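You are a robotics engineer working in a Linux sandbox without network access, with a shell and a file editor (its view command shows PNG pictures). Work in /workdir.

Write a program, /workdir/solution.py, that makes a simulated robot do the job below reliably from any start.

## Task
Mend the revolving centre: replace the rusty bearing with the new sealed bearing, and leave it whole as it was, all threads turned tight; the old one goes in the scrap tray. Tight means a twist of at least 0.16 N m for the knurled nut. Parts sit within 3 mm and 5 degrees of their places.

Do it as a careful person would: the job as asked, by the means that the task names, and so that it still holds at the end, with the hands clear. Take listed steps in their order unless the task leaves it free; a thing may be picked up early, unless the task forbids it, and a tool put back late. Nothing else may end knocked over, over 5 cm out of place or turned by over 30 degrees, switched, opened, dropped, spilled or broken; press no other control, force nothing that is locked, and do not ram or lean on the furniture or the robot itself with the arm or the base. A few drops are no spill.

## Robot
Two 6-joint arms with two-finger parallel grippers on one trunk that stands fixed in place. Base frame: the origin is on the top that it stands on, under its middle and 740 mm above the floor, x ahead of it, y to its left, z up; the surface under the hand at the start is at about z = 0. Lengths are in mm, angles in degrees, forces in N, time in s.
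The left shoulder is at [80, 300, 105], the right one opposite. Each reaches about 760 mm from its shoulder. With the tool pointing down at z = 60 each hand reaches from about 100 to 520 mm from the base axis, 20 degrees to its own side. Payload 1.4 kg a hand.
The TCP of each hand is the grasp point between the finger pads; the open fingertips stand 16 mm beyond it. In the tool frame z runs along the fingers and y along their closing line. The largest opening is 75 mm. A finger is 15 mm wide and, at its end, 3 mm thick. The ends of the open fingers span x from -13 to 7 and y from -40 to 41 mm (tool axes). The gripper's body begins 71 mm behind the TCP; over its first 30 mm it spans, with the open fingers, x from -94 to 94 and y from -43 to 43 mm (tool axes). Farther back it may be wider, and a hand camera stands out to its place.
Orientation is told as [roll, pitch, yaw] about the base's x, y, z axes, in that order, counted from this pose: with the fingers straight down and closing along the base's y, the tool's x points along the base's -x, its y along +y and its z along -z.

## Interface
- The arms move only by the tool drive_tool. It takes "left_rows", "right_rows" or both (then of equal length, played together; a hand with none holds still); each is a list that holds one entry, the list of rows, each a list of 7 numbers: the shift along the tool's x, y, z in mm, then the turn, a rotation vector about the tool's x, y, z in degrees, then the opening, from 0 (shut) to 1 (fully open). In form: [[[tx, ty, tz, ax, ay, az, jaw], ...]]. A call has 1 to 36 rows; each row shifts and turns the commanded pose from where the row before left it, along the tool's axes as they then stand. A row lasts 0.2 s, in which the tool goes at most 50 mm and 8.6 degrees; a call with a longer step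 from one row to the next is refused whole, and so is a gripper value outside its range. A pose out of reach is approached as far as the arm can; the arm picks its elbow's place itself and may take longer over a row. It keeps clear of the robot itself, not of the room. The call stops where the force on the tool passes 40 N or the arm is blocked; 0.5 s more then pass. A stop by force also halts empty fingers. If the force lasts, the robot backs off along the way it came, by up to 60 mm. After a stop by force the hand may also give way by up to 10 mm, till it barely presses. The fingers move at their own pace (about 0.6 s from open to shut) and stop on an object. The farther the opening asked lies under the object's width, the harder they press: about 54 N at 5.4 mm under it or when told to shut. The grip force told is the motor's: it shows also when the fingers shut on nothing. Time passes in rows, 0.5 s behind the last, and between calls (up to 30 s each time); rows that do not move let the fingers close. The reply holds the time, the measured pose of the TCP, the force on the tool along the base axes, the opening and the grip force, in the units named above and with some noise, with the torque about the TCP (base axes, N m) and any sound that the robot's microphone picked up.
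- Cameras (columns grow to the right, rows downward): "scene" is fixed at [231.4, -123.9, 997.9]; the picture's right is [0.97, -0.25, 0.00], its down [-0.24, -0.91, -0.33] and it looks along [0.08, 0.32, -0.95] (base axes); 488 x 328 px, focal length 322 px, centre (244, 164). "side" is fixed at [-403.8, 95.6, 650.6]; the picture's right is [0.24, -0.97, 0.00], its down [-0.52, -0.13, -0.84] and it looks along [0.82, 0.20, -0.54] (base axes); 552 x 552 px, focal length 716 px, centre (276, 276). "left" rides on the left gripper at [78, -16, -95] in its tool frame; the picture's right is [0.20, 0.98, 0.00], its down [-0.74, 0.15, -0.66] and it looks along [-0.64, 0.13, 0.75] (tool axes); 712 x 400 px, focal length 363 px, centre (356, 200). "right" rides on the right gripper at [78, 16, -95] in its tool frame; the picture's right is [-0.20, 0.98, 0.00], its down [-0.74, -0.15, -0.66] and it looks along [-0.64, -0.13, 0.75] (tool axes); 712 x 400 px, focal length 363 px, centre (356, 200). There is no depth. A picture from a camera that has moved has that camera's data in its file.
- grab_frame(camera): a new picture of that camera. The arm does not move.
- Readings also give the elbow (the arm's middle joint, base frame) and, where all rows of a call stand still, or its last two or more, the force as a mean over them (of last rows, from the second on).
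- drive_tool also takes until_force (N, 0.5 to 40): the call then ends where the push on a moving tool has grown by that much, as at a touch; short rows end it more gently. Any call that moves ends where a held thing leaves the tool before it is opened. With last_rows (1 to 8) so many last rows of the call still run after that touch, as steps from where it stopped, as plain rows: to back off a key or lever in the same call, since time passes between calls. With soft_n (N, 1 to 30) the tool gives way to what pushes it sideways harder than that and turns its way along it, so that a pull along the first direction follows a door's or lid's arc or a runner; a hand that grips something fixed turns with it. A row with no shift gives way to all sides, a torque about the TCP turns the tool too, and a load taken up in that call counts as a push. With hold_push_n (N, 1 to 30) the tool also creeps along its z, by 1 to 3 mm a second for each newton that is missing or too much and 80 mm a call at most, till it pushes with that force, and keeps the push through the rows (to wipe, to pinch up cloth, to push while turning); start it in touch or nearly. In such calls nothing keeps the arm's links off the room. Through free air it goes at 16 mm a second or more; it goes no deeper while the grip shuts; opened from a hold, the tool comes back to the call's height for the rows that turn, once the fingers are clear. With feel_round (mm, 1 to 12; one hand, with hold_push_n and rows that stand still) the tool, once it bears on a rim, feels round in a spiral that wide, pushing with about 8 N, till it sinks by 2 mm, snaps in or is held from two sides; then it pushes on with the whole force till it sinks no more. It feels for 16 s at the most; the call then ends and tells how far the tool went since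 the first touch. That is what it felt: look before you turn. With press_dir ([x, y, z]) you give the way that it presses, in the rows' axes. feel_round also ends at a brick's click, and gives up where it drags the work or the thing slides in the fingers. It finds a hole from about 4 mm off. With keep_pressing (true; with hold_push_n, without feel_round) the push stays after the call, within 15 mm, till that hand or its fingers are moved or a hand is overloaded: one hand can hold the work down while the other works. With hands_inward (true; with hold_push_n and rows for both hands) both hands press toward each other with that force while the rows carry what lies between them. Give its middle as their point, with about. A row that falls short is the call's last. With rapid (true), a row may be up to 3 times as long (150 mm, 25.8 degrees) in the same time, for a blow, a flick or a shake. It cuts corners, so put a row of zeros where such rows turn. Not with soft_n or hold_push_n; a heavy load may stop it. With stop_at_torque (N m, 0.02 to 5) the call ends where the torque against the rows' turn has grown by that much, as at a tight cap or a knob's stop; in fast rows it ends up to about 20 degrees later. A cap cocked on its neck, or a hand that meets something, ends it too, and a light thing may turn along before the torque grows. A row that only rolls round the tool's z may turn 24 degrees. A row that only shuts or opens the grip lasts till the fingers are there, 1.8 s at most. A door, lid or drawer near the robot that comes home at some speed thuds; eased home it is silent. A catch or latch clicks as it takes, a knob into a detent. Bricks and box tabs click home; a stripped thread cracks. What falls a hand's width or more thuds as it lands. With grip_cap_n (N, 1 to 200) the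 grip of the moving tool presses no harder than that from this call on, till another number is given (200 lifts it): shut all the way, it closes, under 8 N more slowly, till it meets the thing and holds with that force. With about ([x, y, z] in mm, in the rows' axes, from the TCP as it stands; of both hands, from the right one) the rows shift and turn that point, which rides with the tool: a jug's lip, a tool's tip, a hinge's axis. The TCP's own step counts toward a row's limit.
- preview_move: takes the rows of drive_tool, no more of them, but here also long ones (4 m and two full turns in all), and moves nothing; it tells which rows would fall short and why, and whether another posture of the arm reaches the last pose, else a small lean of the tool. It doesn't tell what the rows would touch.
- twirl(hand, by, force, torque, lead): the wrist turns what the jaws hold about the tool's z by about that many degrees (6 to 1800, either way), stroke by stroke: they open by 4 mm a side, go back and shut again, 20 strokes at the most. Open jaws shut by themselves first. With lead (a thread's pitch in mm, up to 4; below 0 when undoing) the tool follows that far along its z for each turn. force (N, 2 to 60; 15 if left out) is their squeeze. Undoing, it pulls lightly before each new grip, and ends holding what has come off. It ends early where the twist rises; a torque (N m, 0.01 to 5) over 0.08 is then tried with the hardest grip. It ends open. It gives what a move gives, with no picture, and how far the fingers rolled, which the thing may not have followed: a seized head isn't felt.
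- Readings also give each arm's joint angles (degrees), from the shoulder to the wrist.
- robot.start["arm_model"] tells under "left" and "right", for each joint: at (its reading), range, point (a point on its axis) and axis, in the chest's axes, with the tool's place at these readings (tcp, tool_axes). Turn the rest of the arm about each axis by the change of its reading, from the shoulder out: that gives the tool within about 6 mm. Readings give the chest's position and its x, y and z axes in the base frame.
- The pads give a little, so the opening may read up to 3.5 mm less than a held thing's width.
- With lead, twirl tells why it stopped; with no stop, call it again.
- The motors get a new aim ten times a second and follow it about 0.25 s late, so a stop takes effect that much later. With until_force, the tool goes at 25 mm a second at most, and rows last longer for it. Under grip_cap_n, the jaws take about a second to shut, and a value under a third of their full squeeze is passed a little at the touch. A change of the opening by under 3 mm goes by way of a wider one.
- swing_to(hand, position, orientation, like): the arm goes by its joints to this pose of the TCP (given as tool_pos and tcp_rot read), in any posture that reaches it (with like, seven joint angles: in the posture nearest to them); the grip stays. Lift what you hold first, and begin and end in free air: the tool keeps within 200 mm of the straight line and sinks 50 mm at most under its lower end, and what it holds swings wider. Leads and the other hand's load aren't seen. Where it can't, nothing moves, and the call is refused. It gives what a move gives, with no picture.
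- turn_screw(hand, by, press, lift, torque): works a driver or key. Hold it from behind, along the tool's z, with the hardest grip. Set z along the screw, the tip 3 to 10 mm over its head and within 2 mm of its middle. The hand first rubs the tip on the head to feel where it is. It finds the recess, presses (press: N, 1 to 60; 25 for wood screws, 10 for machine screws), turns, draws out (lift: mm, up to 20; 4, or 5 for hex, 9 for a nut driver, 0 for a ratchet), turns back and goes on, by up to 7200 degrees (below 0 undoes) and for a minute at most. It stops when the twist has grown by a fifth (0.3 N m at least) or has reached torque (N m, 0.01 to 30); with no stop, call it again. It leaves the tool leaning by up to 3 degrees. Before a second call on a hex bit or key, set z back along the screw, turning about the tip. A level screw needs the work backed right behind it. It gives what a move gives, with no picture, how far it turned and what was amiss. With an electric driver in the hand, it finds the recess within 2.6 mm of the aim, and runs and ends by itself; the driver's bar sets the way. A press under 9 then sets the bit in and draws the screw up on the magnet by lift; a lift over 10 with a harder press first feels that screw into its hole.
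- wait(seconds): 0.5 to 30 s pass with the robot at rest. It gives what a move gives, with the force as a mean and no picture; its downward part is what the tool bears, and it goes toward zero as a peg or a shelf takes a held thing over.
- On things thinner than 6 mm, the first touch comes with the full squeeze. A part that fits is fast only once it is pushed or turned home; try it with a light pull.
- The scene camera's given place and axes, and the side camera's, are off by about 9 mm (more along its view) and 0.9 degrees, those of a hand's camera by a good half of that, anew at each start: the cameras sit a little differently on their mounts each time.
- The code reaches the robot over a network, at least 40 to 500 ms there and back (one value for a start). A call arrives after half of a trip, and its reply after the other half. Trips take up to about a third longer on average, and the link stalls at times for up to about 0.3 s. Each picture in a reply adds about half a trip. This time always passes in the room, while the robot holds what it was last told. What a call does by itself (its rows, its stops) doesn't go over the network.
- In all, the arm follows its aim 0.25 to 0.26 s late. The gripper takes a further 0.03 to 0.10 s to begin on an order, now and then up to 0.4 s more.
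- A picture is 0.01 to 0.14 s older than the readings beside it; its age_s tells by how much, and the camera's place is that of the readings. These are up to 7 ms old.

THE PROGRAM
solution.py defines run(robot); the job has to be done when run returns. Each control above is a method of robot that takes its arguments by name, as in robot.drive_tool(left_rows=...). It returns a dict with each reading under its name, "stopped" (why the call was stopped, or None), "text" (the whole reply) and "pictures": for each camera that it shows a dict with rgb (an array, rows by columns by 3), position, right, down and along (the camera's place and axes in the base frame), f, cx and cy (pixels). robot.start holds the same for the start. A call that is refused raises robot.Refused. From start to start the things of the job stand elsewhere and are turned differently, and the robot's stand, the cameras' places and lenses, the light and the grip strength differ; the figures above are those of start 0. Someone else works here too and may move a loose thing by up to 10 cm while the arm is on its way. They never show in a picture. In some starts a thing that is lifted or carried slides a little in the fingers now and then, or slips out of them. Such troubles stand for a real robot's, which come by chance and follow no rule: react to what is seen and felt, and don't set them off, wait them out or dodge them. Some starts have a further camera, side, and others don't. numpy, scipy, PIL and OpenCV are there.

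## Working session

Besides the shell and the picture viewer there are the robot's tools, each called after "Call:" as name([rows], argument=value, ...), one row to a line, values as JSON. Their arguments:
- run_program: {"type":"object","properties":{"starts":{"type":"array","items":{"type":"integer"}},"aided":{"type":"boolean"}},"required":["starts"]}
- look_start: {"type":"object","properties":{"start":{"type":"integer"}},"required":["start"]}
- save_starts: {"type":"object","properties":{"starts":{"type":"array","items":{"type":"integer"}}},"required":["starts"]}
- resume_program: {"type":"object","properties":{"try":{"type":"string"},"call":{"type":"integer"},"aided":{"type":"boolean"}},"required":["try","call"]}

Start 0 reads:
t: 0.0
left_tool_pos: [397.3, 293.5, 114.6]
left_tcp_rot: [-0.8, 0.7, 0.2]
left_ft_force: [-0.2, 0.2, -0.5]
left_wrist_torque: [-0.02, -0.02, 0.03]
left_grip_width: 75.1
left_grasp_force: 0.0
left_joint angles: [0.6, 25.1, 0.0, 76.4, 79.2, 89.2, 0.8]
left_elbow: [191.5, 300.7, 344.3]
right_tool_pos: [388.3, -219.5, 122.1]
right_tcp_rot: [0.3, 1.2, 0.4]
right_ft_force: [0.3, -0.6, 0.0]
right_wrist_torque: [0.0, 0.0, 0.01]
right_grip_width: 75.0
right_grasp_force: 0.1
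right_joint angles: [12.0, 25.6, 0.0, 74.1, 81.5, 89.5, 11.6]
right_elbow: [189.8, -273.4, 342.5]
chest position: [-0.0, -0.2, 105.1]
chest axes: [[1.0, 0.0, 0.0], [0.0, 1.0, 0.0], [0.0, 0.0, 1.0]]
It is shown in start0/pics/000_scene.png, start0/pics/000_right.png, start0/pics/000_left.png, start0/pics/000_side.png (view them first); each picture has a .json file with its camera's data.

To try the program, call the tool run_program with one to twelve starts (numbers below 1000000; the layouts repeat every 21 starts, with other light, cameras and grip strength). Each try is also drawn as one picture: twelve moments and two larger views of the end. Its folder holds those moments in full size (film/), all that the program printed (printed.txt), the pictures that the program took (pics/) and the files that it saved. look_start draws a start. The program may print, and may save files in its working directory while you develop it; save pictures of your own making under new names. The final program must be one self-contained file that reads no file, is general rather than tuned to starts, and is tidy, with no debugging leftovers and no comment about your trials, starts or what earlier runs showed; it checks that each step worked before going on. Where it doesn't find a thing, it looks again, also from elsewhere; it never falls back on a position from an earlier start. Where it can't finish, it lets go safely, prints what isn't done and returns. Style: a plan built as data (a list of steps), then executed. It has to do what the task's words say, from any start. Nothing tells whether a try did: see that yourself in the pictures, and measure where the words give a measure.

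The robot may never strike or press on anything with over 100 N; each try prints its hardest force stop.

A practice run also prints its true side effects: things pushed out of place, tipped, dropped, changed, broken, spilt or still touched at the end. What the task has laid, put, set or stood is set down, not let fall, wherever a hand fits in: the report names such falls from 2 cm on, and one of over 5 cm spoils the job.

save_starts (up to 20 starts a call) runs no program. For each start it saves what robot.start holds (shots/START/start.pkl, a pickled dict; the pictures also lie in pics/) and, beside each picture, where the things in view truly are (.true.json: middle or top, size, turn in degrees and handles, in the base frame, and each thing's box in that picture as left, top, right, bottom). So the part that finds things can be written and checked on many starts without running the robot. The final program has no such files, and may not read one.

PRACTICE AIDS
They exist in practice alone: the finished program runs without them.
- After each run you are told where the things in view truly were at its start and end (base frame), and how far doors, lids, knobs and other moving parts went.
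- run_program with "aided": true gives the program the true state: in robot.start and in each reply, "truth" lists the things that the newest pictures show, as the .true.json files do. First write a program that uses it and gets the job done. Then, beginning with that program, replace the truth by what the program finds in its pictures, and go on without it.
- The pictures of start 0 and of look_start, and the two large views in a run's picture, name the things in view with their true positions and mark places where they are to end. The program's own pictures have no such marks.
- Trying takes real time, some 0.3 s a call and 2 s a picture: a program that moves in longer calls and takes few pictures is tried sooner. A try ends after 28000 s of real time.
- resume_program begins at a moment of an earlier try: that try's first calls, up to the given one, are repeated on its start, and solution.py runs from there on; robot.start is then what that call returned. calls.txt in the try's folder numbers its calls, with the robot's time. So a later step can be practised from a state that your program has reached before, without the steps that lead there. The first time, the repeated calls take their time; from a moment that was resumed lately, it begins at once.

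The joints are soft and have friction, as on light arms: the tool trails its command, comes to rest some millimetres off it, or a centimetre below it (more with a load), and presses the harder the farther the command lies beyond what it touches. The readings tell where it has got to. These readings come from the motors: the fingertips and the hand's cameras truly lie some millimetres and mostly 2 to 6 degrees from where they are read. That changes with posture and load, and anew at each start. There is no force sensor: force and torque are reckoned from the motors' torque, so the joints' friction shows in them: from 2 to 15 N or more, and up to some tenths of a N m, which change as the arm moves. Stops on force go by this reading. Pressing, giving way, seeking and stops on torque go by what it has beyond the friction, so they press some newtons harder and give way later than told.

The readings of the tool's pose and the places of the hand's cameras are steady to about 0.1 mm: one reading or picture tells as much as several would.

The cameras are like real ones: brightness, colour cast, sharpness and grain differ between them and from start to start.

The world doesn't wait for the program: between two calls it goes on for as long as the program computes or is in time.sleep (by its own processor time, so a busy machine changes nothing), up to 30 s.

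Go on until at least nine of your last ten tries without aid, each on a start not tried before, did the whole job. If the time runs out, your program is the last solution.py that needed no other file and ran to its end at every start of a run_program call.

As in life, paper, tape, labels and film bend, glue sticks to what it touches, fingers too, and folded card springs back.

```bash
cd /workdir; ls -laR . | head -60; cat start0/pics/*.json; nproc; free -g
```

```text
.:
total 16
drwxr-xr-x  4 agent agent 4096 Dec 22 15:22 .
drwxr-xr-x 22 root  root  4096 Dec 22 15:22 ..
drwxr-xr-x  2 agent agent 4096 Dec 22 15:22 pics
drwxr-xr-x  3 agent agent 4096 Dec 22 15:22 start0

./pics:
total 8
drwxr-xr-x 2 agent agent 4096 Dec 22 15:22 .
drwxr-xr-x 4 agent agent 4096 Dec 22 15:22 ..

./start0:
total 12
drwxr-xr-x 3 agent agent 4096 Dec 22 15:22 .
drwxr-xr-x 4 agent agent 4096 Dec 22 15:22 ..
drwxr-xr-x 2 agent agent 4096 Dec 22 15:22 pics

./start0/pics:
total 1184
drwxr-xr-x 2 agent agent   4096 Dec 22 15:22 .
drwxr-xr-x 3 agent agent   4096 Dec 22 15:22 ..
-rw-r--r-- 1 agent agent    195 Jan  1  1970 000_left.json
-rw-r--r-- 1 agent agent 298102 Jan  1  1970 000_left.png
-rw-r--r-- 1 agent agent    197 Jan  1  1970 000_right.json
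-rw-r--r-- 1 agent agent 287106 Jan  1  1970 000_right.png
-rw-r--r-- 1 agent agent    194 Jan  1  1970 000_scene.json
-rw-r--r-- 1 agent agent 213696 Jan  1  1970 000_scene.png
-rw-r--r-- 1 agent agent    195 Jan  1  1970 000_side.json
-rw-r--r-- 1 agent agent 380641 Jan  1  1970 000_side.png
{"position": [320.8, 278.9, 209.9], "right": [-0.2069, 0.9783, -0.0099], "down": [0.7464, 0.1644, 0.6449], "along": [0.6325, 0.126, -0.7643], "f": 363.0, "cx": 356.0, "cy": 200.0, "age_s": 0.034}{"position": [312.1, -204.8, 218.0], "right": [0.1961, 0.9806, 0.0017], "down": [0.7536, -0.1518, 0.6395], "along": [0.6273, -0.1242, -0.7688], "f": 363.0, "cx": 356.0, "cy": 200.0, "age_s": 0.023}{"position": [231.4, -123.9, 997.9], "right": [0.967, -0.2549, 0.0], "down": [-0.241, -0.9142, -0.3259], "along": [0.0831, 0.3151, -0.9454], "f": 322.0, "cx": 244.0, "cy": 164.0, "age_s": 0.096}{"position": [-403.8, 95.6, 650.6], "right": [0.2375, -0.9714, 0.0], "down": [-0.5204, -0.1272, -0.8444], "along": [0.8202, 0.2005, -0.5357], "f": 716.5, "cx": 276.0, "cy": 276.0, "age_s": 0.086}2
               total        used        free      shared  buff/cache   available
Mem:               3           0           3           0           0           3
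Swap:              0           0           0
```

View /workdir/start0/pics/000_scene.png

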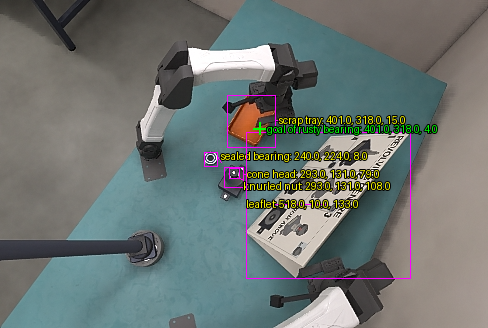

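View /workdir/start0/pics/000_right.png

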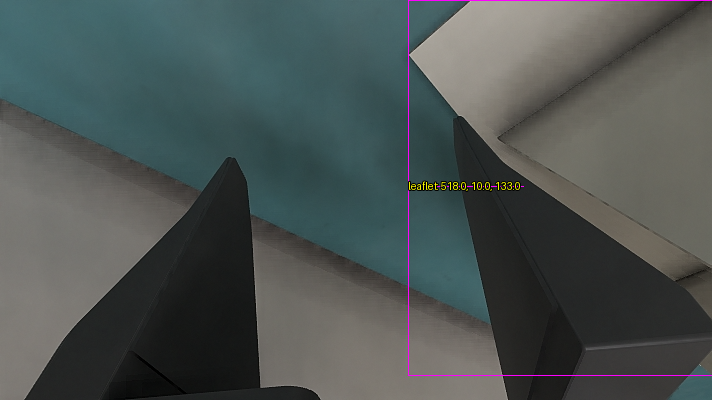

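View /workdir/start0/pics/000_left.png

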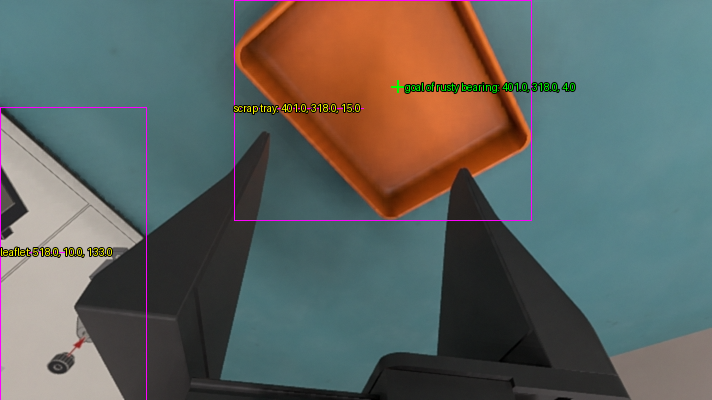

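View /workdir/start0/pics/000_side.png

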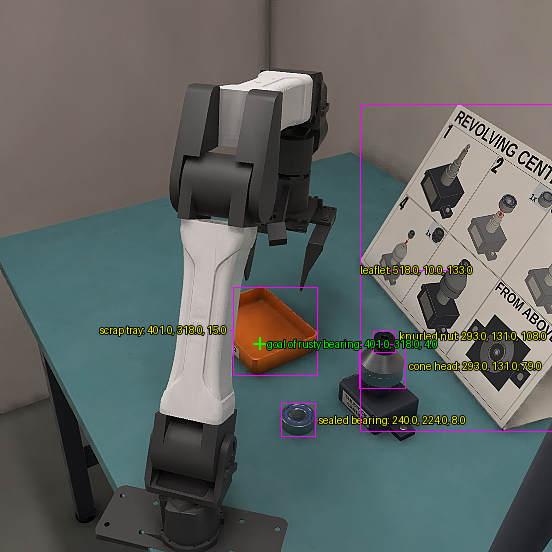

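Call:
save_starts(starts=[0,1,2,3,4,5,6,7,8,9,10,11,12,13,14,15,16,17,18,19])

```text
shots/0: start.pkl, pics/000_scene.true.json, pics/000_right.true.json, pics/000_left.true.json, pics/000_side.true.json
shots/1: start.pkl, pics/000_scene.true.json, pics/000_right.true.json, pics/000_left.true.json, pics/000_side.true.json
shots/2: start.pkl, pics/000_scene.true.json, pics/000_right.true.json, pics/000_left.true.json, pics/000_side.true.json
shots/3: start.pkl, pics/000_scene.true.json, pics/000_right.true.json, pics/000_left.true.json, pics/000_side.true.json
shots/4: start.pkl, pics/000_scene.true.json, pics/000_right.true.json, pics/000_left.true.json, pics/000_side.true.json
shots/5: start.pkl, pics/000_scene.true.json, pics/000_right.true.json, pics/000_left.true.json, pics/000_side.true.json
shots/6: start.pkl, pics/000_scene.true.json, pics/000_right.true.json, pics/000_left.true.json, pics/000_side.true.json
shots/7: start.pkl, pics/000_scene.true.json, pics/000_right.true.json, pics/000_left.true.json, pics/000_side.true.json
shots/8: start.pkl, pics/000_scene.true.json, pics/000_right.true.json, pics/000_left.true.json, pics/000_side.true.json
shots/9: start.pkl, pics/000_scene.true.json, pics/000_right.true.json, pics/000_left.true.json, pics/000_side.true.json
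shots/10: start.pkl, pics/000_scene.true.json, pics/000_right.true.json, pics/000_left.true.json, pics/000_side.true.json
shots/11: start.pkl, pics/000_scene.true.json, pics/000_right.true.json, pics/000_left.true.json, pics/000_side.true.json
shots/12: start.pkl, pics/000_scene.true.json, pics/000_right.true.json, pics/000_left.true.json, pics/000_side.true.json
shots/13: start.pkl, pics/000_scene.true.json, pics/000_right.true.json, pics/000_left.true.json, pics/000_side.true.json
shots/14: start.pkl, pics/000_scene.true.json, pics/000_right.true.json, pics/000_left.true.json, pics/000_side.true.json
shots/15: start.pkl, pics/000_scene.true.json, pics/000_right.true.json, pics/000_left.true.json, pics/000_side.true.json
shots/16: start.pkl, pics/000_scene.true.json, pics/000_right.true.json, pics/000_left.true.json, pics/000_side.true.json
shots/17: start.pkl, pics/000_scene.true.json, pics/000_right.true.json, pics/000_left.true.json, pics/000_side.true.json
shots/18: start.pkl, pics/000_scene.true.json, pics/000_right.true.json, pics/000_left.true.json, pics/000_side.true.json
shots/19: start.pkl, pics/000_scene.true.json, pics/000_right.true.json, pics/000_left.true.json, pics/000_side.true.json
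```

```bash
cd /workdir; ls -R shots | head -40; cat shots/0/pics/*.true.json; python3 -c "
import pickle
d=pickle.load(open('shots/0/start.pkl','rb'))
for k,v in d.items():
    if k!='pictures': print(k,repr(v))
print({k:{a:(b.shape if hasattr(b,'shape') else b) for a,b in v.items()} for k,v in d['pictures'].items()})
"; python3 -V; pip list 2>/dev/null
```

```text
shots:
0
1
10
11
12
13
14
15
16
17
18
19
2
3
4
5
6
7
8
9

shots/0:
pics
start.pkl

shots/0/pics:
000_left.json
000_left.png
000_left.true.json
000_right.json
000_right.png
000_right.true.json
000_scene.json
000_scene.png
000_scene.true.json
000_side.json
000_side.png
000_side.true.json

{"time_s": 0.0, "things": [{"name": "sealed bearing", "centre": [240.0, 224.0, 8.0], "size": [42.0, 42.0, 16.0], "yaw": 142.0, "tilt": 0, "foot_top_z": [0.0, 16.0]}, {"name": "cone head", "centre": [293.0, 131.0, 79.0], "size": [55.0, 55.0, 40.0], "yaw": -135.0, "tilt": 0, "foot_top_z": [59.0, 99.0]}, {"name": "knurled nut", "centre": [293.0, 131.0, 108.0], "size": [26.0, 26.0, 16.0], "yaw": -135.0, "tilt": 0, "foot_top_z": [100.0, 116.0]}, {"name": "scrap", "top": [401.0, 318.0, 4.0], "size": [144.0, 104.0], "yaw": -132.0}, {"name": "scrap tray", "centre": [401.0, 318.0, 15.0], "size": [150.0, 110.0, 30.0], "yaw": -132.0, "tilt": 0, "foot_top_z": [0.0, 30.0], "box": [234, 0, 531, 220]}, {"name": "leaflet", "centre": [518.0, 10.0, 133.0], "size": [420.0, 193.0, 265.0], "yaw": -147.0, "tilt": 0, "foot_top_z": [0.0, 265.0], "box": [0, 107, 146, 400]}]}{"time_s": 0.0, "things": [{"name": "sealed bearing", "centre": [240.0, 224.0, 8.0], "size": [42.0, 42.0, 16.0], "yaw": 142.0, "tilt": 0, "foot_top_z": [0.0, 16.0]}, {"name": "cone head", "centre": [293.0, 131.0, 79.0], "size": [55.0, 55.0, 40.0], "yaw": -135.0, "tilt": 0, "foot_top_z":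 [59.0, 99.0]}, {"name": "knurled nut", "centre": [293.0, 131.0, 108.0], "size": [26.0, 26.0, 16.0], "yaw": -135.0, "tilt": 0, "foot_top_z": [100.0, 116.0]}, {"name": "scrap", "top": [401.0, 318.0, 4.0], "size": [144.0, 104.0], "yaw": -132.0}, {"name": "scrap tray", "centre": [401.0, 318.0, 15.0], "size": [150.0, 110.0, 30.0], "yaw": -132.0, "tilt": 0, "foot_top_z": [0.0, 30.0]}, {"name": "leaflet", "centre": [518.0, 10.0, 133.0], "size": [420.0, 193.0, 265.0], "yaw": -147.0, "tilt": 0, "foot_top_z": [0.0, 265.0], "box": [408, 0, 712, 375]}]}{"time_s": 0.0, "things": [{"name": "sealed bearing", "centre": [240.0, 224.0, 8.0], "size": [42.0, 42.0, 16.0], "yaw": 142.0, "tilt": 0, "foot_top_z": [0.0, 16.0], "box": [204, 152, 217, 166]}, {"name": "cone head", "centre": [293.0, 131.0, 79.0], "size": [55.0, 55.0, 40.0], "yaw": -135.0, "tilt": 0, "foot_top_z": [59.0, 99.0], "box": [224, 167, 243, 187]}, {"name": "knurled nut", "centre": [293.0, 131.0, 108.0], "size": [26.0, 26.0, 16.0], "yaw": -135.0, "tilt": 0, "foot_top_z": [100.0, 116.0], "box": [229, 168, 239, 178]}, {"name": "scrap", "top": [401.0, 318.0, 4.0], "size": [144.0, 104.0], "yaw": -132.0}, {"name": "scrap tray", "centre": [401.0, 318.0, 15.0], "size": [150.0, 110.0, 30.0], "yaw": -132.0, "tilt": 0, "foot_top_z": [0.0, 30.0], "box": [227, 95, 275, 147]}, {"name": "leaflet", "centre": [518.0, 10.0, 133.0], "size": [420.0, 193.0, 265.0], "yaw": -147.0, "tilt": 0, "foot_top_z": [0.0, 265.0], "box": [246, 132, 410, 278]}]}{"time_s": 0.0, "things": [{"name": "sealed bearing", "centre": [240.0, 224.0, 8.0], "size": [42.0, 42.0, 16.0], "yaw": 142.0, "tilt": 0, "foot_top_z": [0.0, 16.0], "box": [281, 403, 315, 436]}, {"name": "cone head", "centre": [293.0, 131.0, 79.0], "size": [55.0, 55.0, 40.0], "yaw": -135.0, "tilt": 0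, "foot_top_z": [59.0, 99.0], "box": [359, 344, 405, 388]}, {"name": "knurled nut", "centre": [293.0, 131.0, 108.0], "size": [26.0, 26.0, 16.0], "yaw": -135.0, "tilt": 0, "foot_top_z": [100.0, 116.0], "box": [373, 331, 395, 352]}, {"name": "scrap", "top": [401.0, 318.0, 4.0], "size": [144.0, 104.0], "yaw": -132.0}, {"name": "scrap tray", "centre": [401.0, 318.0, 15.0], "size": [150.0, 110.0, 30.0], "yaw": -132.0, "tilt": 0, "foot_top_z": [0.0, 30.0], "box": [233, 287, 317, 375]}, {"name": "leaflet", "centre": [518.0, 10.0, 133.0], "size": [420.0, 193.0, 265.0], "yaw": -147.0, "tilt": 0, "foot_top_z": [0.0, 265.0], "box": [360, 104, 552, 431]}]}stopped None
text 't: 0.0\nleft_tool_pos: [397.3, 293.5, 114.6]\nleft_tcp_rot: [-0.8, 0.7, 0.2]\nleft_ft_force: [-0.2, 0.2, -0.5]\nleft_wrist_torque: [-0.02, -0.02, 0.03]\nleft_grip_width: 75.1\nleft_grasp_force: 0.0\nleft_joint angles: [0.6, 25.1, 0.0, 76.4, 79.2, 89.2, 0.8]\nleft_elbow: [191.5, 300.7, 344.3]\nright_tool_pos: [388.3, -219.5, 122.1]\nright_tcp_rot: [0.3, 1.2, 0.4]\nright_ft_force: [0.3, -0.6, 0.0]\nright_wrist_torque: [0.0, 0.0, 0.01]\nright_grip_width: 75.0\nright_grasp_force: 0.1\nright_joint angles: [12.0, 25.6, 0.0, 74.1, 81.5, 89.5, 11.6]\nright_elbow: [189.8, -273.4, 342.5]\nchest position: [-0.0, -0.2, 105.1]\nchest axes: [[1.0, 0.0, 0.0], [0.0, 1.0, 0.0], [0.0, 0.0, 1.0]]'
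t 0.0
left_tool_pos [397.3, 293.5, 114.6]
left_tcp_rot [-0.8, 0.7, 0.2]
left_ft_force [-0.2, 0.2, -0.5]
left_wrist_torque [-0.02, -0.02, 0.03]
left_grip_width 75.1
left_grasp_force 0.0
left_joint angles [0.6, 25.1, 0.0, 76.4, 79.2, 89.2, 0.8]
left_elbow [191.5, 300.7, 344.3]
right_tool_pos [388.3, -219.5, 122.1]
right_tcp_rot [0.3, 1.2, 0.4]
right_ft_force [0.3, -0.6, 0.0]
right_wrist_torque [0.0, 0.0, 0.01]
right_grip_width 75.0
right_grasp_force 0.1
right_joint angles [12.0, 25.6, 0.0, 74.1, 81.5, 89.5, 11.6]
right_elbow [189.8, -273.4, 342.5]
chest position [-0.0, -0.2, 105.1]
chest axes [[1.0, 0.0, 0.0], [0.0, 1.0, 0.0], [0.0, 0.0, 1.0]]
arm_model {'left': {'at': [0.6, 25.12, 0.0, 76.36, 79.18, 89.21, 0.83], 'range': [[-148.0, 173.0], [-88.0, 118.0], [0.0, 0.0], [2.0, 175.0], [-88.0, 88.0], [2.0, 178.0], [-118.0, 118.0]], 'point': [[60.0, 300.0, -40.9], [80.0, 299.8, 0.0], [80.0, 299.8, 0.0], [192.1, 298.6, 239.1], [444.1, 295.9, 249.1], [482.7, 295.6, 174.7], [442.8, 295.5, 139.8]], 'axis': [[0.0, 0.0, -1.0], [0.0105, 0.9999, 0.0], [0.0, 0.0, 0.0], [0.0105, 0.9999, 0.0], [0.0105, 0.9999, 0.0], [0.9999, -0.0105, -0.0116], [0.0117, 0.0136, 0.9998]], 'slides': [False, False, False, False, False, False, False], 'tcp': [397.3, 293.5, 9.4], 'tool_axes': [[-0.9999, -0.0039, 0.0118], [-0.0041, 0.9999, -0.0136], [-0.0117, -0.0136, -0.9998]]}, 'right': {'at': [12.0, 25.55, 0.0, 74.07, 81.47, 89.47, 11.58], 'range': [[-148.0, 173.0], [-88.0, 118.0], [0.0, 0.0], [2.0, 175.0], [-88.0, 88.0], [2.0, 178.0], [-118.0, 118.0]], 'point': [[60.0, -300.0, -40.9], [79.6, -295.8, 0.0], [79.6, -295.8, 0.0], [190.9, -272.1, 238.2], [437.0, -219.8, 256.4], [474.3, -211.9, 181.7], [434.9, -219.9, 147.1]], 'axis': [[0.0, 0.0, 1.0], [-0.208, 0.9781, 0.0], [0.0, 0.0, 0.0], [-0.208, 0.9781, 0.0],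 [-0.208, 0.9781, 0.0], [-0.978, -0.2079, 0.019], [-0.0205, 0.0051, -0.9998]], 'slides': [False, False, False, False, False, False, False], 'tcp': [388.3, -219.6, 17.1], 'tool_axes': [[-0.9998, -0.0074, 0.0205], [-0.0073, 1.0, 0.0052], [-0.0205, 0.0051, -0.9998]]}}
{'scene': {'position': (3,), 'right': (3,), 'down': (3,), 'along': (3,), 'f': 322.0, 'cx': 244.0, 'cy': 164.0, 'age_s': 0.096, 'rgb': (328, 488, 3)}, 'right': {'position': (3,), 'right': (3,), 'down': (3,), 'along': (3,), 'f': 363.0, 'cx': 356.0, 'cy': 200.0, 'age_s': 0.023, 'rgb': (400, 712, 3)}, 'left': {'position': (3,), 'right': (3,), 'down': (3,), 'along': (3,), 'f': 363.0, 'cx': 356.0, 'cy': 200.0, 'age_s': 0.034, 'rgb': (400, 712, 3)}, 'side': {'position': (3,), 'right': (3,), 'down': (3,), 'along': (3,), 'f': 716.5, 'cx': 276.0, 'cy': 276.0, 'age_s': 0.086, 'rgb': (552, 552, 3)}}
Python 3.13.15
```

Call:
save_starts(starts=[20,21,22,23,24,25,26,27,28,29,30,31,32,33,34,35,36,37,38,39])

```text
shots/20: start.pkl, pics/000_scene.true.json, pics/000_right.true.json, pics/000_left.true.json, pics/000_side.true.json
shots/21: start.pkl, pics/000_scene.true.json, pics/000_right.true.json, pics/000_left.true.json, pics/000_side.true.json
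shots/22: start.pkl, pics/000_scene.true.json, pics/000_right.true.json, pics/000_left.true.json, pics/000_side.true.json
shots/23: start.pkl, pics/000_scene.true.json, pics/000_right.true.json, pics/000_left.true.json, pics/000_side.true.json
shots/24: start.pkl, pics/000_scene.true.json, pics/000_right.true.json, pics/000_left.true.json, pics/000_side.true.json
shots/25: start.pkl, pics/000_scene.true.json, pics/000_right.true.json, pics/000_left.true.json, pics/000_side.true.json
shots/26: start.pkl, pics/000_scene.true.json, pics/000_right.true.json, pics/000_left.true.json, pics/000_side.true.json
shots/27: start.pkl, pics/000_scene.true.json, pics/000_right.true.json, pics/000_left.true.json, pics/000_side.true.json
shots/28: start.pkl, pics/000_scene.true.json, pics/000_right.true.json, pics/000_left.true.json, pics/000_side.true.json
shots/29: start.pkl, pics/000_scene.true.json, pics/000_right.true.json, pics/000_left.true.json, pics/000_side.true.json
shots/30: start.pkl, pics/000_scene.true.json, pics/000_right.true.json, pics/000_left.true.json, pics/000_side.true.json
shots/31: start.pkl, pics/000_scene.true.json, pics/000_right.true.json, pics/000_left.true.json, pics/000_side.true.json
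shots/32: start.pkl, pics/000_scene.true.json, pics/000_right.true.json, pics/000_left.true.json, pics/000_side.true.json
shots/33: start.pkl, pics/000_scene.true.json, pics/000_right.true.json, pics/000_left.true.json, pics/000_side.true.json
shots/34: start.pkl, pics/000_scene.true.json, pics/000_right.true.json, pics/000_left.true.json, pics/000_side.true.json
shots/35: start.pkl, pics/000_scene.true.json, pics/000_right.true.json, pics/000_left.true.json, pics/000_side.true.json
shots/36: start.pkl, pics/000_scene.true.json, pics/000_right.true.json, pics/000_left.true.json, pics/000_side.true.json
shots/37: start.pkl, pics/000_scene.true.json, pics/000_right.true.json, pics/000_left.true.json, pics/000_side.true.json
shots/38: start.pkl, pics/000_scene.true.json, pics/000_right.true.json, pics/000_left.true.json, pics/000_side.true.json
shots/39: start.pkl, pics/000_scene.true.json, pics/000_right.true.json, pics/000_left.true.json, pics/000_side.true.json
```

```bash
cd /workdir; cat > summ.py <<'E'
import pickle,json,sys,numpy as np
for s in range(0,40):
    d=pickle.load(open(f'shots/{s}/start.pkl','rb'))
    t=json.load(open(f'shots/{s}/pics/000_scene.true.json'))['things']
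    print(s,list(d['pictures']),d['left_tool_pos'],d['right_tool_pos'],d['pictures']['scene']['position'],d['pictures']['scene']['f'],d['pictures']['scene']['rgb'].shape,d['pictures']['left']['f'],d['pictures']['left']['rgb'].shape)
    print('   ',' | '.join(f"{x['name']} {[int(v) for v in x.get('centre',x.get('top'))]} {[int(v) for v in x['size']]} {x['yaw']}" for x in t if x['name']!='scrap'))
E
python3 summ.py; python3 -c "
import numpy,scipy,cv2,PIL;print(numpy.__version__,scipy.__version__,cv2.__version__,PIL.__version__)
import pkgutil;print([m.name for m in pkgutil.iter_modules() if 'site-packages' in str(m.module_finder)])"; which gcc g++ cc
```

```text
0 ['scene', 'right', 'left', 'side'] [397.3, 293.5, 114.6] [388.3, -219.5, 122.1] [ 231.4 -123.9  997.9] 322.0 (328, 488, 3) 363.0 (400, 712, 3)
    sealed bearing [240, 224, 8] [42, 42, 16] 142.0 | cone head [293, 131, 79] [55, 55, 40] -135.0 | knurled nut [293, 131, 108] [26, 26, 16] -135.0 | scrap tray [401, 318, 15] [150, 110, 30] -132.0 | leaflet [518, 10, 133] [420, 193, 265] -147.0
1 ['scene', 'right', 'left', 'side'] [397.4, 294.6, 115.1] [387.3, -219.2, 121.8] [ 522.8  171.1 1089. ] 409.5 (328, 488, 3) 363.0 (400, 712, 3)
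    sealed bearing [229, 244, 8] [42, 42, 16] 72.0 | cone head [364, 202, 79] [55, 55, 40] -135.0 | knurled nut [364, 202, 108] [26, 26, 16] -135.0 | scrap tray [460, 441, 15] [150, 110, 30] -143.0 | leaflet [609, 56, 133] [420, 193, 265] -148.0
2 ['scene', 'right', 'left', 'side'] [397.7, 295.1, 120.3] [397.9, -294.3, 115.6] [ 526.5  126.8 1083.8] 450.6 (328, 488, 3) 363.0 (400, 712, 3)
    sealed bearing [345, 157, 8] [42, 42, 16] 10.0 | cone head [265, 250, 79] [55, 55, 40] -90.0 | knurled nut [265, 250, 108] [26, 26, 16] -90.0 | leaflet [566, 237, 133] [420, 193, 265] -98.0 | scrap tray [332, 455, 15] [150, 110, 30] -96.0
3 ['scene', 'right', 'left', 'side'] [397.5, 293.9, 115.1] [387.7, -219.3, 122.8] [ -71.8   16.5 1011.2] 358.7 (328, 488, 3) 363.0 (400, 712, 3)
    sealed bearing [123, -179, 8] [42, 42, 16] 45.0 | cone head [265, 50, 79] [55, 55, 40] -90.0 | knurled nut [265, 50, 108] [26, 26, 16] -90.0 | scrap tray [261, 283, 15] [150, 110, 30] -59.0 | leaflet [515, -34, 133] [420, 193, 265] -100.0
4 ['scene', 'right', 'left', 'side'] [397.5, 294.5, 129.1] [398.4, -293.8, 124.6] [ 149.3   50.1 1137.6] 319.3 (328, 488, 3) 363.0 (400, 712, 3)
    sealed bearing [215, 98, 8] [42, 42, 16] 103.0 | cone head [265, 250, 79] [55, 55, 40] -90.0 | knurled nut [265, 250, 108] [26, 26, 16] -90.0 | leaflet [521, 117, 133] [420, 193, 265] -84.0 | scrap tray [188, 511, 15] [150, 110, 30] -115.0
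5 ['scene', 'right', 'left', 'side'] [305.8, 294.5, 122.9] [397.7, -294.4, 122.2] [ 303.   193.9 1130.5] 390.1 (328, 488, 3) 363.0 (400, 712, 3)
    sealed bearing [256, 93, 8] [42, 42, 16] 35.0 | cone head [265, 200, 79] [55, 55, 40] -90.0 | knurled nut [265, 200, 108] [26, 26, 16] -90.0 | scrap tray [292, 488, 15] [150, 110, 30] -102.0 | leaflet [528, 126, 133] [420, 193, 265] -72.0
6 ['scene', 'right', 'left', 'side'] [397.5, 294.2, 128.9] [398.1, -294.3, 123.0] [ 355.3 -122.7 1453.1] 450.6 (328, 488, 3) 363.0 (400, 712, 3)
    sealed bearing [286, 70, 8] [42, 42, 16] -163.0 | cone head [265, 300, 79] [55, 55, 40] -90.0 | knurled nut [265, 300, 108] [26, 26, 16] -90.0 | leaflet [560, 281, 133] [420, 193, 265] -76.0 | scrap tray [276, 518, 15] [150, 110, 30] -91.0
7 ['scene', 'right', 'left', 'side'] [398.0, 294.2, 114.4] [387.3, -219.8, 122.3] [ 412.1 -120.8 1005.3] 450.6 (328, 488, 3) 363.0 (400, 712, 3)
    sealed bearing [244, 167, 8] [42, 42, 16] 41.0 | cone head [364, 202, 79] [55, 55, 40] -135.0 | knurled nut [364, 202, 108] [26, 26, 16] -135.0 | scrap tray [506, 325, 15] [150, 110, 30] -122.0 | leaflet [622, 69, 133] [420, 193, 265] -145.0
8 ['scene', 'right', 'left', 'side'] [398.0, 294.5, 124.5] [397.7, -295.0, 118.6] [-253.9   76.7 1426.4] 450.6 (328, 488, 3) 363.0 (400, 712, 3)
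    sealed bearing [87, 52, 8] [42, 42, 16] -157.0 | cone head [265, 250, 79] [55, 55, 40] -90.0 | knurled nut [265, 250, 108] [26, 26, 16] -90.0 | leaflet [553, 243, 133] [420, 193, 265] -87.0 | scrap tray [151, 469, 15] [150, 110, 30] -78.0
9 ['scene', 'right', 'left', 'side'] [305.6, 295.2, 130.7] [397.7, -295.3, 122.0] [  32.4    2.3 1177. ] 399.5 (328, 488, 3) 363.0 (400, 712, 3)
    sealed bearing [124, 56, 8] [42, 42, 16] 125.0 | cone head [215, 300, 79] [55, 55, 40] -90.0 | knurled nut [215, 300, 108] [26, 26, 16] -90.0 | leaflet [449, 311, 133] [420, 193, 265] -92.0 | scrap tray [201, 588, 15] [150, 110, 30] -80.0
10 ['scene', 'right', 'left', 'side'] [398.6, 293.8, 128.5] [397.5, -294.3, 122.8] [ 314.8   17.6 1141. ] 450.6 (328, 488, 3) 363.0 (400, 712, 3)
    sealed bearing [333, 234, 8] [42, 42, 16] 91.0 | cone head [265, 300, 79] [55, 55, 40] -90.0 | knurled nut [265, 300, 108] [26, 26, 16] -90.0 | leaflet [533, 311, 133] [420, 193, 265] -87.0 | scrap tray [293, 503, 15] [150, 110, 30] -124.0
11 ['scene', 'right', 'left', 'side'] [398.4, 294.2, 124.8] [397.6, -294.9, 118.5] [  84.4   -0.  1109.8] 419.6 (328, 488, 3) 363.0 (400, 712, 3)
    sealed bearing [170, 200, 8] [42, 42, 16] 52.0 | cone head [265, 250, 79] [55, 55, 40] -90.0 | knurled nut [265, 250, 108] [26, 26, 16] -90.0 | leaflet [566, 256, 133] [420, 193, 265] -84.0 | scrap tray [152, 483, 15] [150, 110, 30] -94.0
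12 ['scene', 'right', 'left', 'side'] [388.0, 220.2, 144.1] [398.6, -294.8, 121.9] [-217.4  545.6 1431.5] 450.6 (328, 488, 3) 363.0 (400, 712, 3)
    sealed bearing [149, 217, 8] [42, 42, 16] 159.0 | cone head [215, 300, 79] [55, 55, 40] -90.0 | knurled nut [215, 300, 108] [26, 26, 16] -90.0 | leaflet [484, 408, 133] [420, 193, 265] -94.0 | scrap tray [267, 547, 15] [150, 110, 30] -60.0
13 ['scene', 'right', 'left', 'side'] [398.1, 294.1, 117.4] [388.7, -220.2, 125.1] [ 180.7   14.6 1028.9] 384.4 (328, 488, 3) 363.0 (400, 712, 3)
    sealed bearing [196, 122, 8] [42, 42, 16] -56.0 | cone head [293, 131, 79] [55, 55, 40] -135.0 | knurled nut [293, 131, 108] [26, 26, 16] -135.0 | scrap tray [534, 289, 15] [150, 110, 30] -140.0 | leaflet [547, -21, 133] [420, 193, 265] -147.0
14 ['scene', 'right', 'left', 'side'] [388.0, 220.3, 129.0] [398.2, -294.7, 122.5] [ 476.9  391.5 1070.6] 412.2 (328, 488, 3) 363.0 (400, 712, 3)
    sealed bearing [335, 0, 8] [42, 42, 16] -134.0 | cone head [265, 250, 79] [55, 55, 40] -90.0 | knurled nut [265, 250, 108] [26, 26, 16] -90.0 | leaflet [518, 157, 133] [420, 193, 265] -80.0 | scrap tray [288, 488, 15] [150, 110, 30] -72.0
15 ['scene', 'right', 'left', 'side'] [396.9, 294.3, 107.9] [299.3, -242.8, 125.6] [ 212.6  396.9 1018.5] 426.2 (328, 488, 3) 363.0 (400, 712, 3)
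    sealed bearing [188, 92, 8] [42, 42, 16] 134.0 | cone head [293, 131, 79] [55, 55, 40] -135.0 | knurled nut [293, 131, 108] [26, 26, 16] -135.0 | scrap tray [436, 339, 15] [150, 110, 30] -105.0 | leaflet [424, -85, 133] [420, 193, 265] -156.0
16 ['scene', 'right', 'left', 'side'] [397.4, 294.4, 115.8] [398.2, -294.9, 123.1] [ 504.6  194.1 1440.6] 450.6 (328, 488, 3) 363.0 (400, 712, 3)
    sealed bearing [242, 65, 8] [42, 42, 16] 35.0 | cone head [265, 200, 79] [55, 55, 40] -90.0 | knurled nut [265, 200, 108] [26, 26, 16] -90.0 | leaflet [550, 243, 133] [420, 193, 265] -103.0 | scrap tray [302, 455, 15] [150, 110, 30] -83.0
17 ['scene', 'right', 'left', 'side'] [397.9, 294.4, 129.0] [397.2, -294.5, 122.7] [ -18.3  -59.7 1114.2] 441.8 (328, 488, 3) 363.0 (400, 712, 3)
    sealed bearing [345, 202, 8] [42, 42, 16] 143.0 | cone head [265, 300, 79] [55, 55, 40] -90.0 | knurled nut [265, 300, 108] [26, 26, 16] -90.0 | leaflet [529, 248, 133] [420, 193, 265] -87.0 | scrap tray [307, 539, 15] [150, 110, 30] -60.0
18 ['scene', 'right', 'left', 'side'] [397.9, 294.7, 124.7] [397.7, -294.4, 118.2] [  72.8  -60.8 1108.6] 381.8 (328, 488, 3) 363.0 (400, 712, 3)
    sealed bearing [95, 125, 8] [42, 42, 16] 173.0 | cone head [265, 250, 79] [55, 55, 40] -90.0 | knurled nut [265, 250, 108] [26, 26, 16] -90.0 | leaflet [544, 340, 133] [420, 193, 265] -80.0 | scrap tray [214, 405, 15] [150, 110, 30] -114.0
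19 ['scene', 'right', 'left', 'side'] [397.1, 294.6, 124.6] [397.3, -293.9, 118.6] [  29.7 -186.6 1087.4] 450.6 (328, 488, 3) 363.0 (400, 712, 3)
    sealed bearing [305, 129, 8] [42, 42, 16] 71.0 | cone head [265, 300, 79] [55, 55, 40] -90.0 | knurled nut [265, 300, 108] [26, 26, 16] -90.0 | leaflet [536, 321, 133] [420, 193, 265] -90.0 | scrap tray [141, 539, 15] [150, 110, 30] -96.0
20 ['scene', 'right', 'left', 'side'] [397.9, 295.3, 115.4] [397.9, -294.6, 122.3] [-229.9  298.  1331.5] 450.6 (328, 488, 3) 363.0 (400, 712, 3)
    sealed bearing [325, 122, 8] [42, 42, 16] 45.0 | cone head [265, 200, 79] [55, 55, 40] -90.0 | knurled nut [265, 200, 108] [26, 26, 16] -90.0 | leaflet [528, 224, 133] [420, 193, 265] -89.0 | scrap tray [242, 386, 15] [150, 110, 30] -83.0
21 ['scene', 'right', 'left', 'side'] [397.6, 293.4, 114.1] [388.1, -219.7, 122.1] [ 323.6   10.5 1041.3] 442.9 (328, 488, 3) 363.0 (400, 712, 3)
    sealed bearing [240, 224, 8] [42, 42, 16] 142.0 | cone head [293, 131, 79] [55, 55, 40] -135.0 | knurled nut [293, 131, 108] [26, 26, 16] -135.0 | scrap tray [401, 318, 15] [150, 110, 30] -132.0 | leaflet [518, 10, 133] [420, 193, 265] -147.0
22 ['scene', 'right', 'left', 'side'] [397.5, 294.2, 115.0] [387.9, -219.2, 122.0] [ 406.7   66.2 1089.7] 408.4 (328, 488, 3) 363.0 (400, 712, 3)
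    sealed bearing [229, 244, 8] [42, 42, 16] 72.0 | cone head [364, 202, 79] [55, 55, 40] -135.0 | knurled nut [364, 202, 108] [26, 26, 16] -135.0 | scrap tray [460, 441, 15] [150, 110, 30] -143.0 | leaflet [609, 56, 133] [420, 193, 265] -148.0
23 ['scene', 'right', 'left', 'side'] [397.8, 295.0, 120.0] [398.0, -294.4, 115.4] [ 165.8 -201.1 1064.2] 450.6 (328, 488, 3) 363.0 (400, 712, 3)
    sealed bearing [345, 157, 8] [42, 42, 16] 10.0 | cone head [265, 250, 79] [55, 55, 40] -90.0 | knurled nut [265, 250, 108] [26, 26, 16] -90.0 | leaflet [566, 237, 133] [420, 193, 265] -98.0 | scrap tray [332, 455, 15] [150, 110, 30] -96.0
24 ['scene', 'right', 'left', 'side'] [397.4, 294.0, 115.3] [388.3, -219.2, 122.9] [-177.  -123.2 1329.5] 450.6 (328, 488, 3) 363.0 (400, 712, 3)
    sealed bearing [123, -179, 8] [42, 42, 16] 45.0 | cone head [265, 50, 79] [55, 55, 40] -90.0 | knurled nut [265, 50, 108] [26, 26, 16] -90.0 | scrap tray [261, 283, 15] [150, 110, 30] -59.0 | leaflet [515, -34, 133] [420, 193, 265] -100.0
25 ['scene', 'right', 'left', 'side'] [397.4, 294.3, 128.8] [397.9, -293.7, 124.8] [-171.2   74.3 1068.5] 428.7 (328, 488, 3) 363.0 (400, 712, 3)
    sealed bearing [215, 98, 8] [42, 42, 16] 103.0 | cone head [265, 250, 79] [55, 55, 40] -90.0 | knurled nut [265, 250, 108] [26, 26, 16] -90.0 | leaflet [521, 117, 133] [420, 193, 265] -84.0 | scrap tray [188, 511, 15] [150, 110, 30] -115.0
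26 ['scene', 'right', 'left', 'side'] [306.1, 294.6, 122.7] [397.6, -294.4, 122.2] [-124.   152.  1056.1] 450.6 (328, 488, 3) 363.0 (400, 712, 3)
    sealed bearing [256, 93, 8] [42, 42, 16] 35.0 | cone head [265, 200, 79] [55, 55, 40] -90.0 | knurled nut [265, 200, 108] [26, 26, 16] -90.0 | scrap tray [292, 488, 15] [150, 110, 30] -102.0 | leaflet [528, 126, 133] [420, 193, 265] -72.0
27 ['scene', 'right', 'left', 'side'] [397.6, 294.2, 128.7] [398.2, -294.1, 122.6] [ 306.9   66.7 1131. ] 304.3 (328, 488, 3) 363.0 (400, 712, 3)
    sealed bearing [286, 70, 8] [42, 42, 16] -163.0 | cone head [265, 300, 79] [55, 55, 40] -90.0 | knurled nut [265, 300, 108] [26, 26, 16] -90.0 | leaflet [560, 281, 133] [420, 193, 265] -76.0 | scrap tray [276, 518, 15] [150, 110, 30] -91.0
28 ['scene', 'right', 'left', 'side'] [398.3, 294.3, 114.5] [387.1, -219.8, 122.5] [ 574.3  -30.5 1009.3] 450.6 (328, 488, 3) 363.0 (400, 712, 3)
    sealed bearing [244, 167, 8] [42, 42, 16] 41.0 | cone head [364, 202, 79] [55, 55, 40] -135.0 | knurled nut [364, 202, 108] [26, 26, 16] -135.0 | scrap tray [506, 325, 15] [150, 110, 30] -122.0 | leaflet [622, 69, 133] [420, 193, 265] -145.0
29 ['scene', 'right', 'left', 'side'] [397.8, 294.6, 124.7] [397.7, -295.0, 118.4] [-176.7  119.9 1083.6] 409.7 (328, 488, 3) 363.0 (400, 712, 3)
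    sealed bearing [87, 52, 8] [42, 42, 16] -157.0 | cone head [265, 250, 79] [55, 55, 40] -90.0 | knurled nut [265, 250, 108] [26, 26, 16] -90.0 | leaflet [553, 243, 133] [420, 193, 265] -87.0 | scrap tray [151, 469, 15] [150, 110, 30] -78.0
30 ['scene', 'right', 'left', 'side'] [305.3, 295.2, 130.8] [397.6, -295.4, 121.7] [ 299.8  487.3 1138.5] 390.4 (328, 488, 3) 363.0 (400, 712, 3)
    sealed bearing [124, 56, 8] [42, 42, 16] 125.0 | cone head [215, 300, 79] [55, 55, 40] -90.0 | knurled nut [215, 300, 108] [26, 26, 16] -90.0 | leaflet [449, 311, 133] [420, 193, 265] -92.0 | scrap tray [201, 588, 15] [150, 110, 30] -80.0
31 ['scene', 'right', 'left', 'side'] [398.9, 293.7, 128.8] [397.6, -294.5, 123.1] [ 538.6 -160.9 1427.7] 450.6 (328, 488, 3) 363.0 (400, 712, 3)
    sealed bearing [333, 234, 8] [42, 42, 16] 91.0 | cone head [265, 300, 79] [55, 55, 40] -90.0 | knurled nut [265, 300, 108] [26, 26, 16] -90.0 | leaflet [533, 311, 133] [420, 193, 265] -87.0 | scrap tray [293, 503, 15] [150, 110, 30] -124.0
32 ['scene', 'right', 'left', 'side'] [398.5, 294.0, 124.9] [397.8, -295.0, 118.2] [-6.4500e+01  8.0000e-01  1.0793e+03] 400.3 (328, 488, 3) 363.0 (400, 712, 3)
    sealed bearing [170, 200, 8] [42, 42, 16] 52.0 | cone head [265, 250, 79] [55, 55, 40] -90.0 | knurled nut [265, 250, 108] [26, 26, 16] -90.0 | leaflet [566, 256, 133] [420, 193, 265] -84.0 | scrap tray [152, 483, 15] [150, 110, 30] -94.0
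33 ['scene', 'right', 'left', 'side'] [387.9, 220.1, 144.3] [398.5, -294.6, 121.8] [ 373.9  -53.3 1136.4] 450.6 (328, 488, 3) 363.0 (400, 712, 3)
    sealed bearing [149, 217, 8] [42, 42, 16] 159.0 | cone head [215, 300, 79] [55, 55, 40] -90.0 | knurled nut [215, 300, 108] [26, 26, 16] -90.0 | leaflet [484, 408, 133] [420, 193, 265] -94.0 | scrap tray [267, 547, 15] [150, 110, 30] -60.0
34 ['scene', 'right', 'left', 'side'] [397.9, 294.2, 117.4] [388.6, -220.4, 124.9] [ 239.4  128.6 1055.5] 440.0 (328, 488, 3) 363.0 (400, 712, 3)
    sealed bearing [196, 122, 8] [42, 42, 16] -56.0 | cone head [293, 131, 79] [55, 55, 40] -135.0 | knurled nut [293, 131, 108] [26, 26, 16] -135.0 | scrap tray [534, 289, 15] [150, 110, 30] -140.0 | leaflet [547, -21, 133] [420, 193, 265] -147.0
35 ['scene', 'right', 'left', 'side'] [388.0, 220.3, 128.8] [398.1, -294.7, 122.0] [ 335.4  -23.6 1119.4] 414.2 (328, 488, 3) 363.0 (400, 712, 3)
    sealed bearing [335, 0, 8] [42, 42, 16] -134.0 | cone head [265, 250, 79] [55, 55, 40] -90.0 | knurled nut [265, 250, 108] [26, 26, 16] -90.0 | leaflet [518, 157, 133] [420, 193, 265] -80.0 | scrap tray [288, 488, 15] [150, 110, 30] -72.0
36 ['scene', 'right', 'left', 'side'] [397.3, 294.3, 107.8] [306.6, -295.0, 126.2] [ 259.8   43.6 1428.5] 450.6 (328, 488, 3) 363.0 (400, 712, 3)
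    sealed bearing [188, 92, 8] [42, 42, 16] 134.0 | cone head [293, 131, 79] [55, 55, 40] -135.0 | knurled nut [293, 131, 108] [26, 26, 16] -135.0 | scrap tray [436, 339, 15] [150, 110, 30] -105.0 | leaflet [424, -85, 133] [420, 193, 265] -156.0
37 ['scene', 'right', 'left', 'side'] [397.5, 294.2, 116.0] [398.1, -294.9, 123.4] [-151.7  250.3 1399.9] 450.6 (328, 488, 3) 363.0 (400, 712, 3)
    sealed bearing [242, 65, 8] [42, 42, 16] 35.0 | cone head [265, 200, 79] [55, 55, 40] -90.0 | knurled nut [265, 200, 108] [26, 26, 16] -90.0 | leaflet [550, 243, 133] [420, 193, 265] -103.0 | scrap tray [302, 455, 15] [150, 110, 30] -83.0
38 ['scene', 'right', 'left', 'side'] [397.9, 294.2, 129.1] [397.4, -294.4, 122.8] [ -22.1  -27.6 1120.6] 434.8 (328, 488, 3) 363.0 (400, 712, 3)
    sealed bearing [345, 202, 8] [42, 42, 16] 143.0 | cone head [265, 300, 79] [55, 55, 40] -90.0 | knurled nut [265, 300, 108] [26, 26, 16] -90.0 | leaflet [529, 248, 133] [420, 193, 265] -87.0 | scrap tray [307, 539, 15] [150, 110, 30] -60.0
39 ['scene', 'right', 'left', 'side'] [397.8, 294.8, 124.8] [397.6, -294.5, 118.1] [-334.2   77.8 1376.6] 450.6 (328, 488, 3) 363.0 (400, 712, 3)
    sealed bearing [95, 125, 8] [42, 42, 16] 173.0 | cone head [265, 250, 79] [55, 55, 40] -90.0 | knurled nut [265, 250, 108] [26, 26, 16] -90.0 | leaflet [544, 340, 133] [420, 193, 265] -80.0 | scrap tray [214, 405, 15] [150, 110, 30] -114.0
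2.3.5 1.16.1 4.12.0 12.3.0
['OpenGL', 'PIL', 'absl', 'etils', 'fsspec', 'glfw', 'importlib_resources', 'mujoco', 'numpy', 'scipy', 'typing_extensions', 'zipp']which: no gcc in (/usr/local/sbin:/usr/local/bin:/usr/sbin:/usr/bin:/sbin:/bin)
which: no g++ in (/usr/local/sbin:/usr/local/bin:/usr/sbin:/usr/bin:/sbin:/bin)
which: no cc in (/usr/local/sbin:/usr/local/bin:/usr/sbin:/usr/bin:/sbin:/bin)
```

```bash
cd /workdir; mkdir -p v; cat > mont.py <<'E'
import sys,cv2,numpy as np
def mont(ims,cols,out,scale=1,labels=None):
    ims=[cv2.imread(i) if isinstance(i,str) else i for i in ims]
    ims=[cv2.resize(i,None,fx=scale,fy=scale,interpolation=cv2.INTER_CUBIC if scale>1 else cv2.INTER_AREA) for i in ims]
    h=max(i.shape[0] for i in ims);w=max(i.shape[1] for i in ims)
    rows=-(-len(ims)//cols)
    M=np.zeros((rows*h,cols*w,3),np.uint8)
    for k,i in enumerate(ims):
        if labels: cv2.putText(i,str(labels[k]),(4,16),0,0.5,(0,255,255),1,cv2.LINE_AA)
        M[k//cols*h:k//cols*h+i.shape[0],k%cols*w:k%cols*w+i.shape[1]]=i
    cv2.imwrite(out,M)
if __name__=='__main__':
    out,cols,scale=sys.argv[1],int(sys.argv[2]),float(sys.argv[3])
    f=sys.argv[4:]
    mont(f,cols,out,scale,['/'.join([x.split('/')[-3],x.split('/')[-1]]) if x.count('/')>1 else x for x in f])
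E
python3 mont.py v/a.png 4 1 shots/{0..11}/pics/000_scene.png; python3 mont.py v/b.png 3 1 shots/{1..6}/pics/000_side.png
```

```text
(no output)
```

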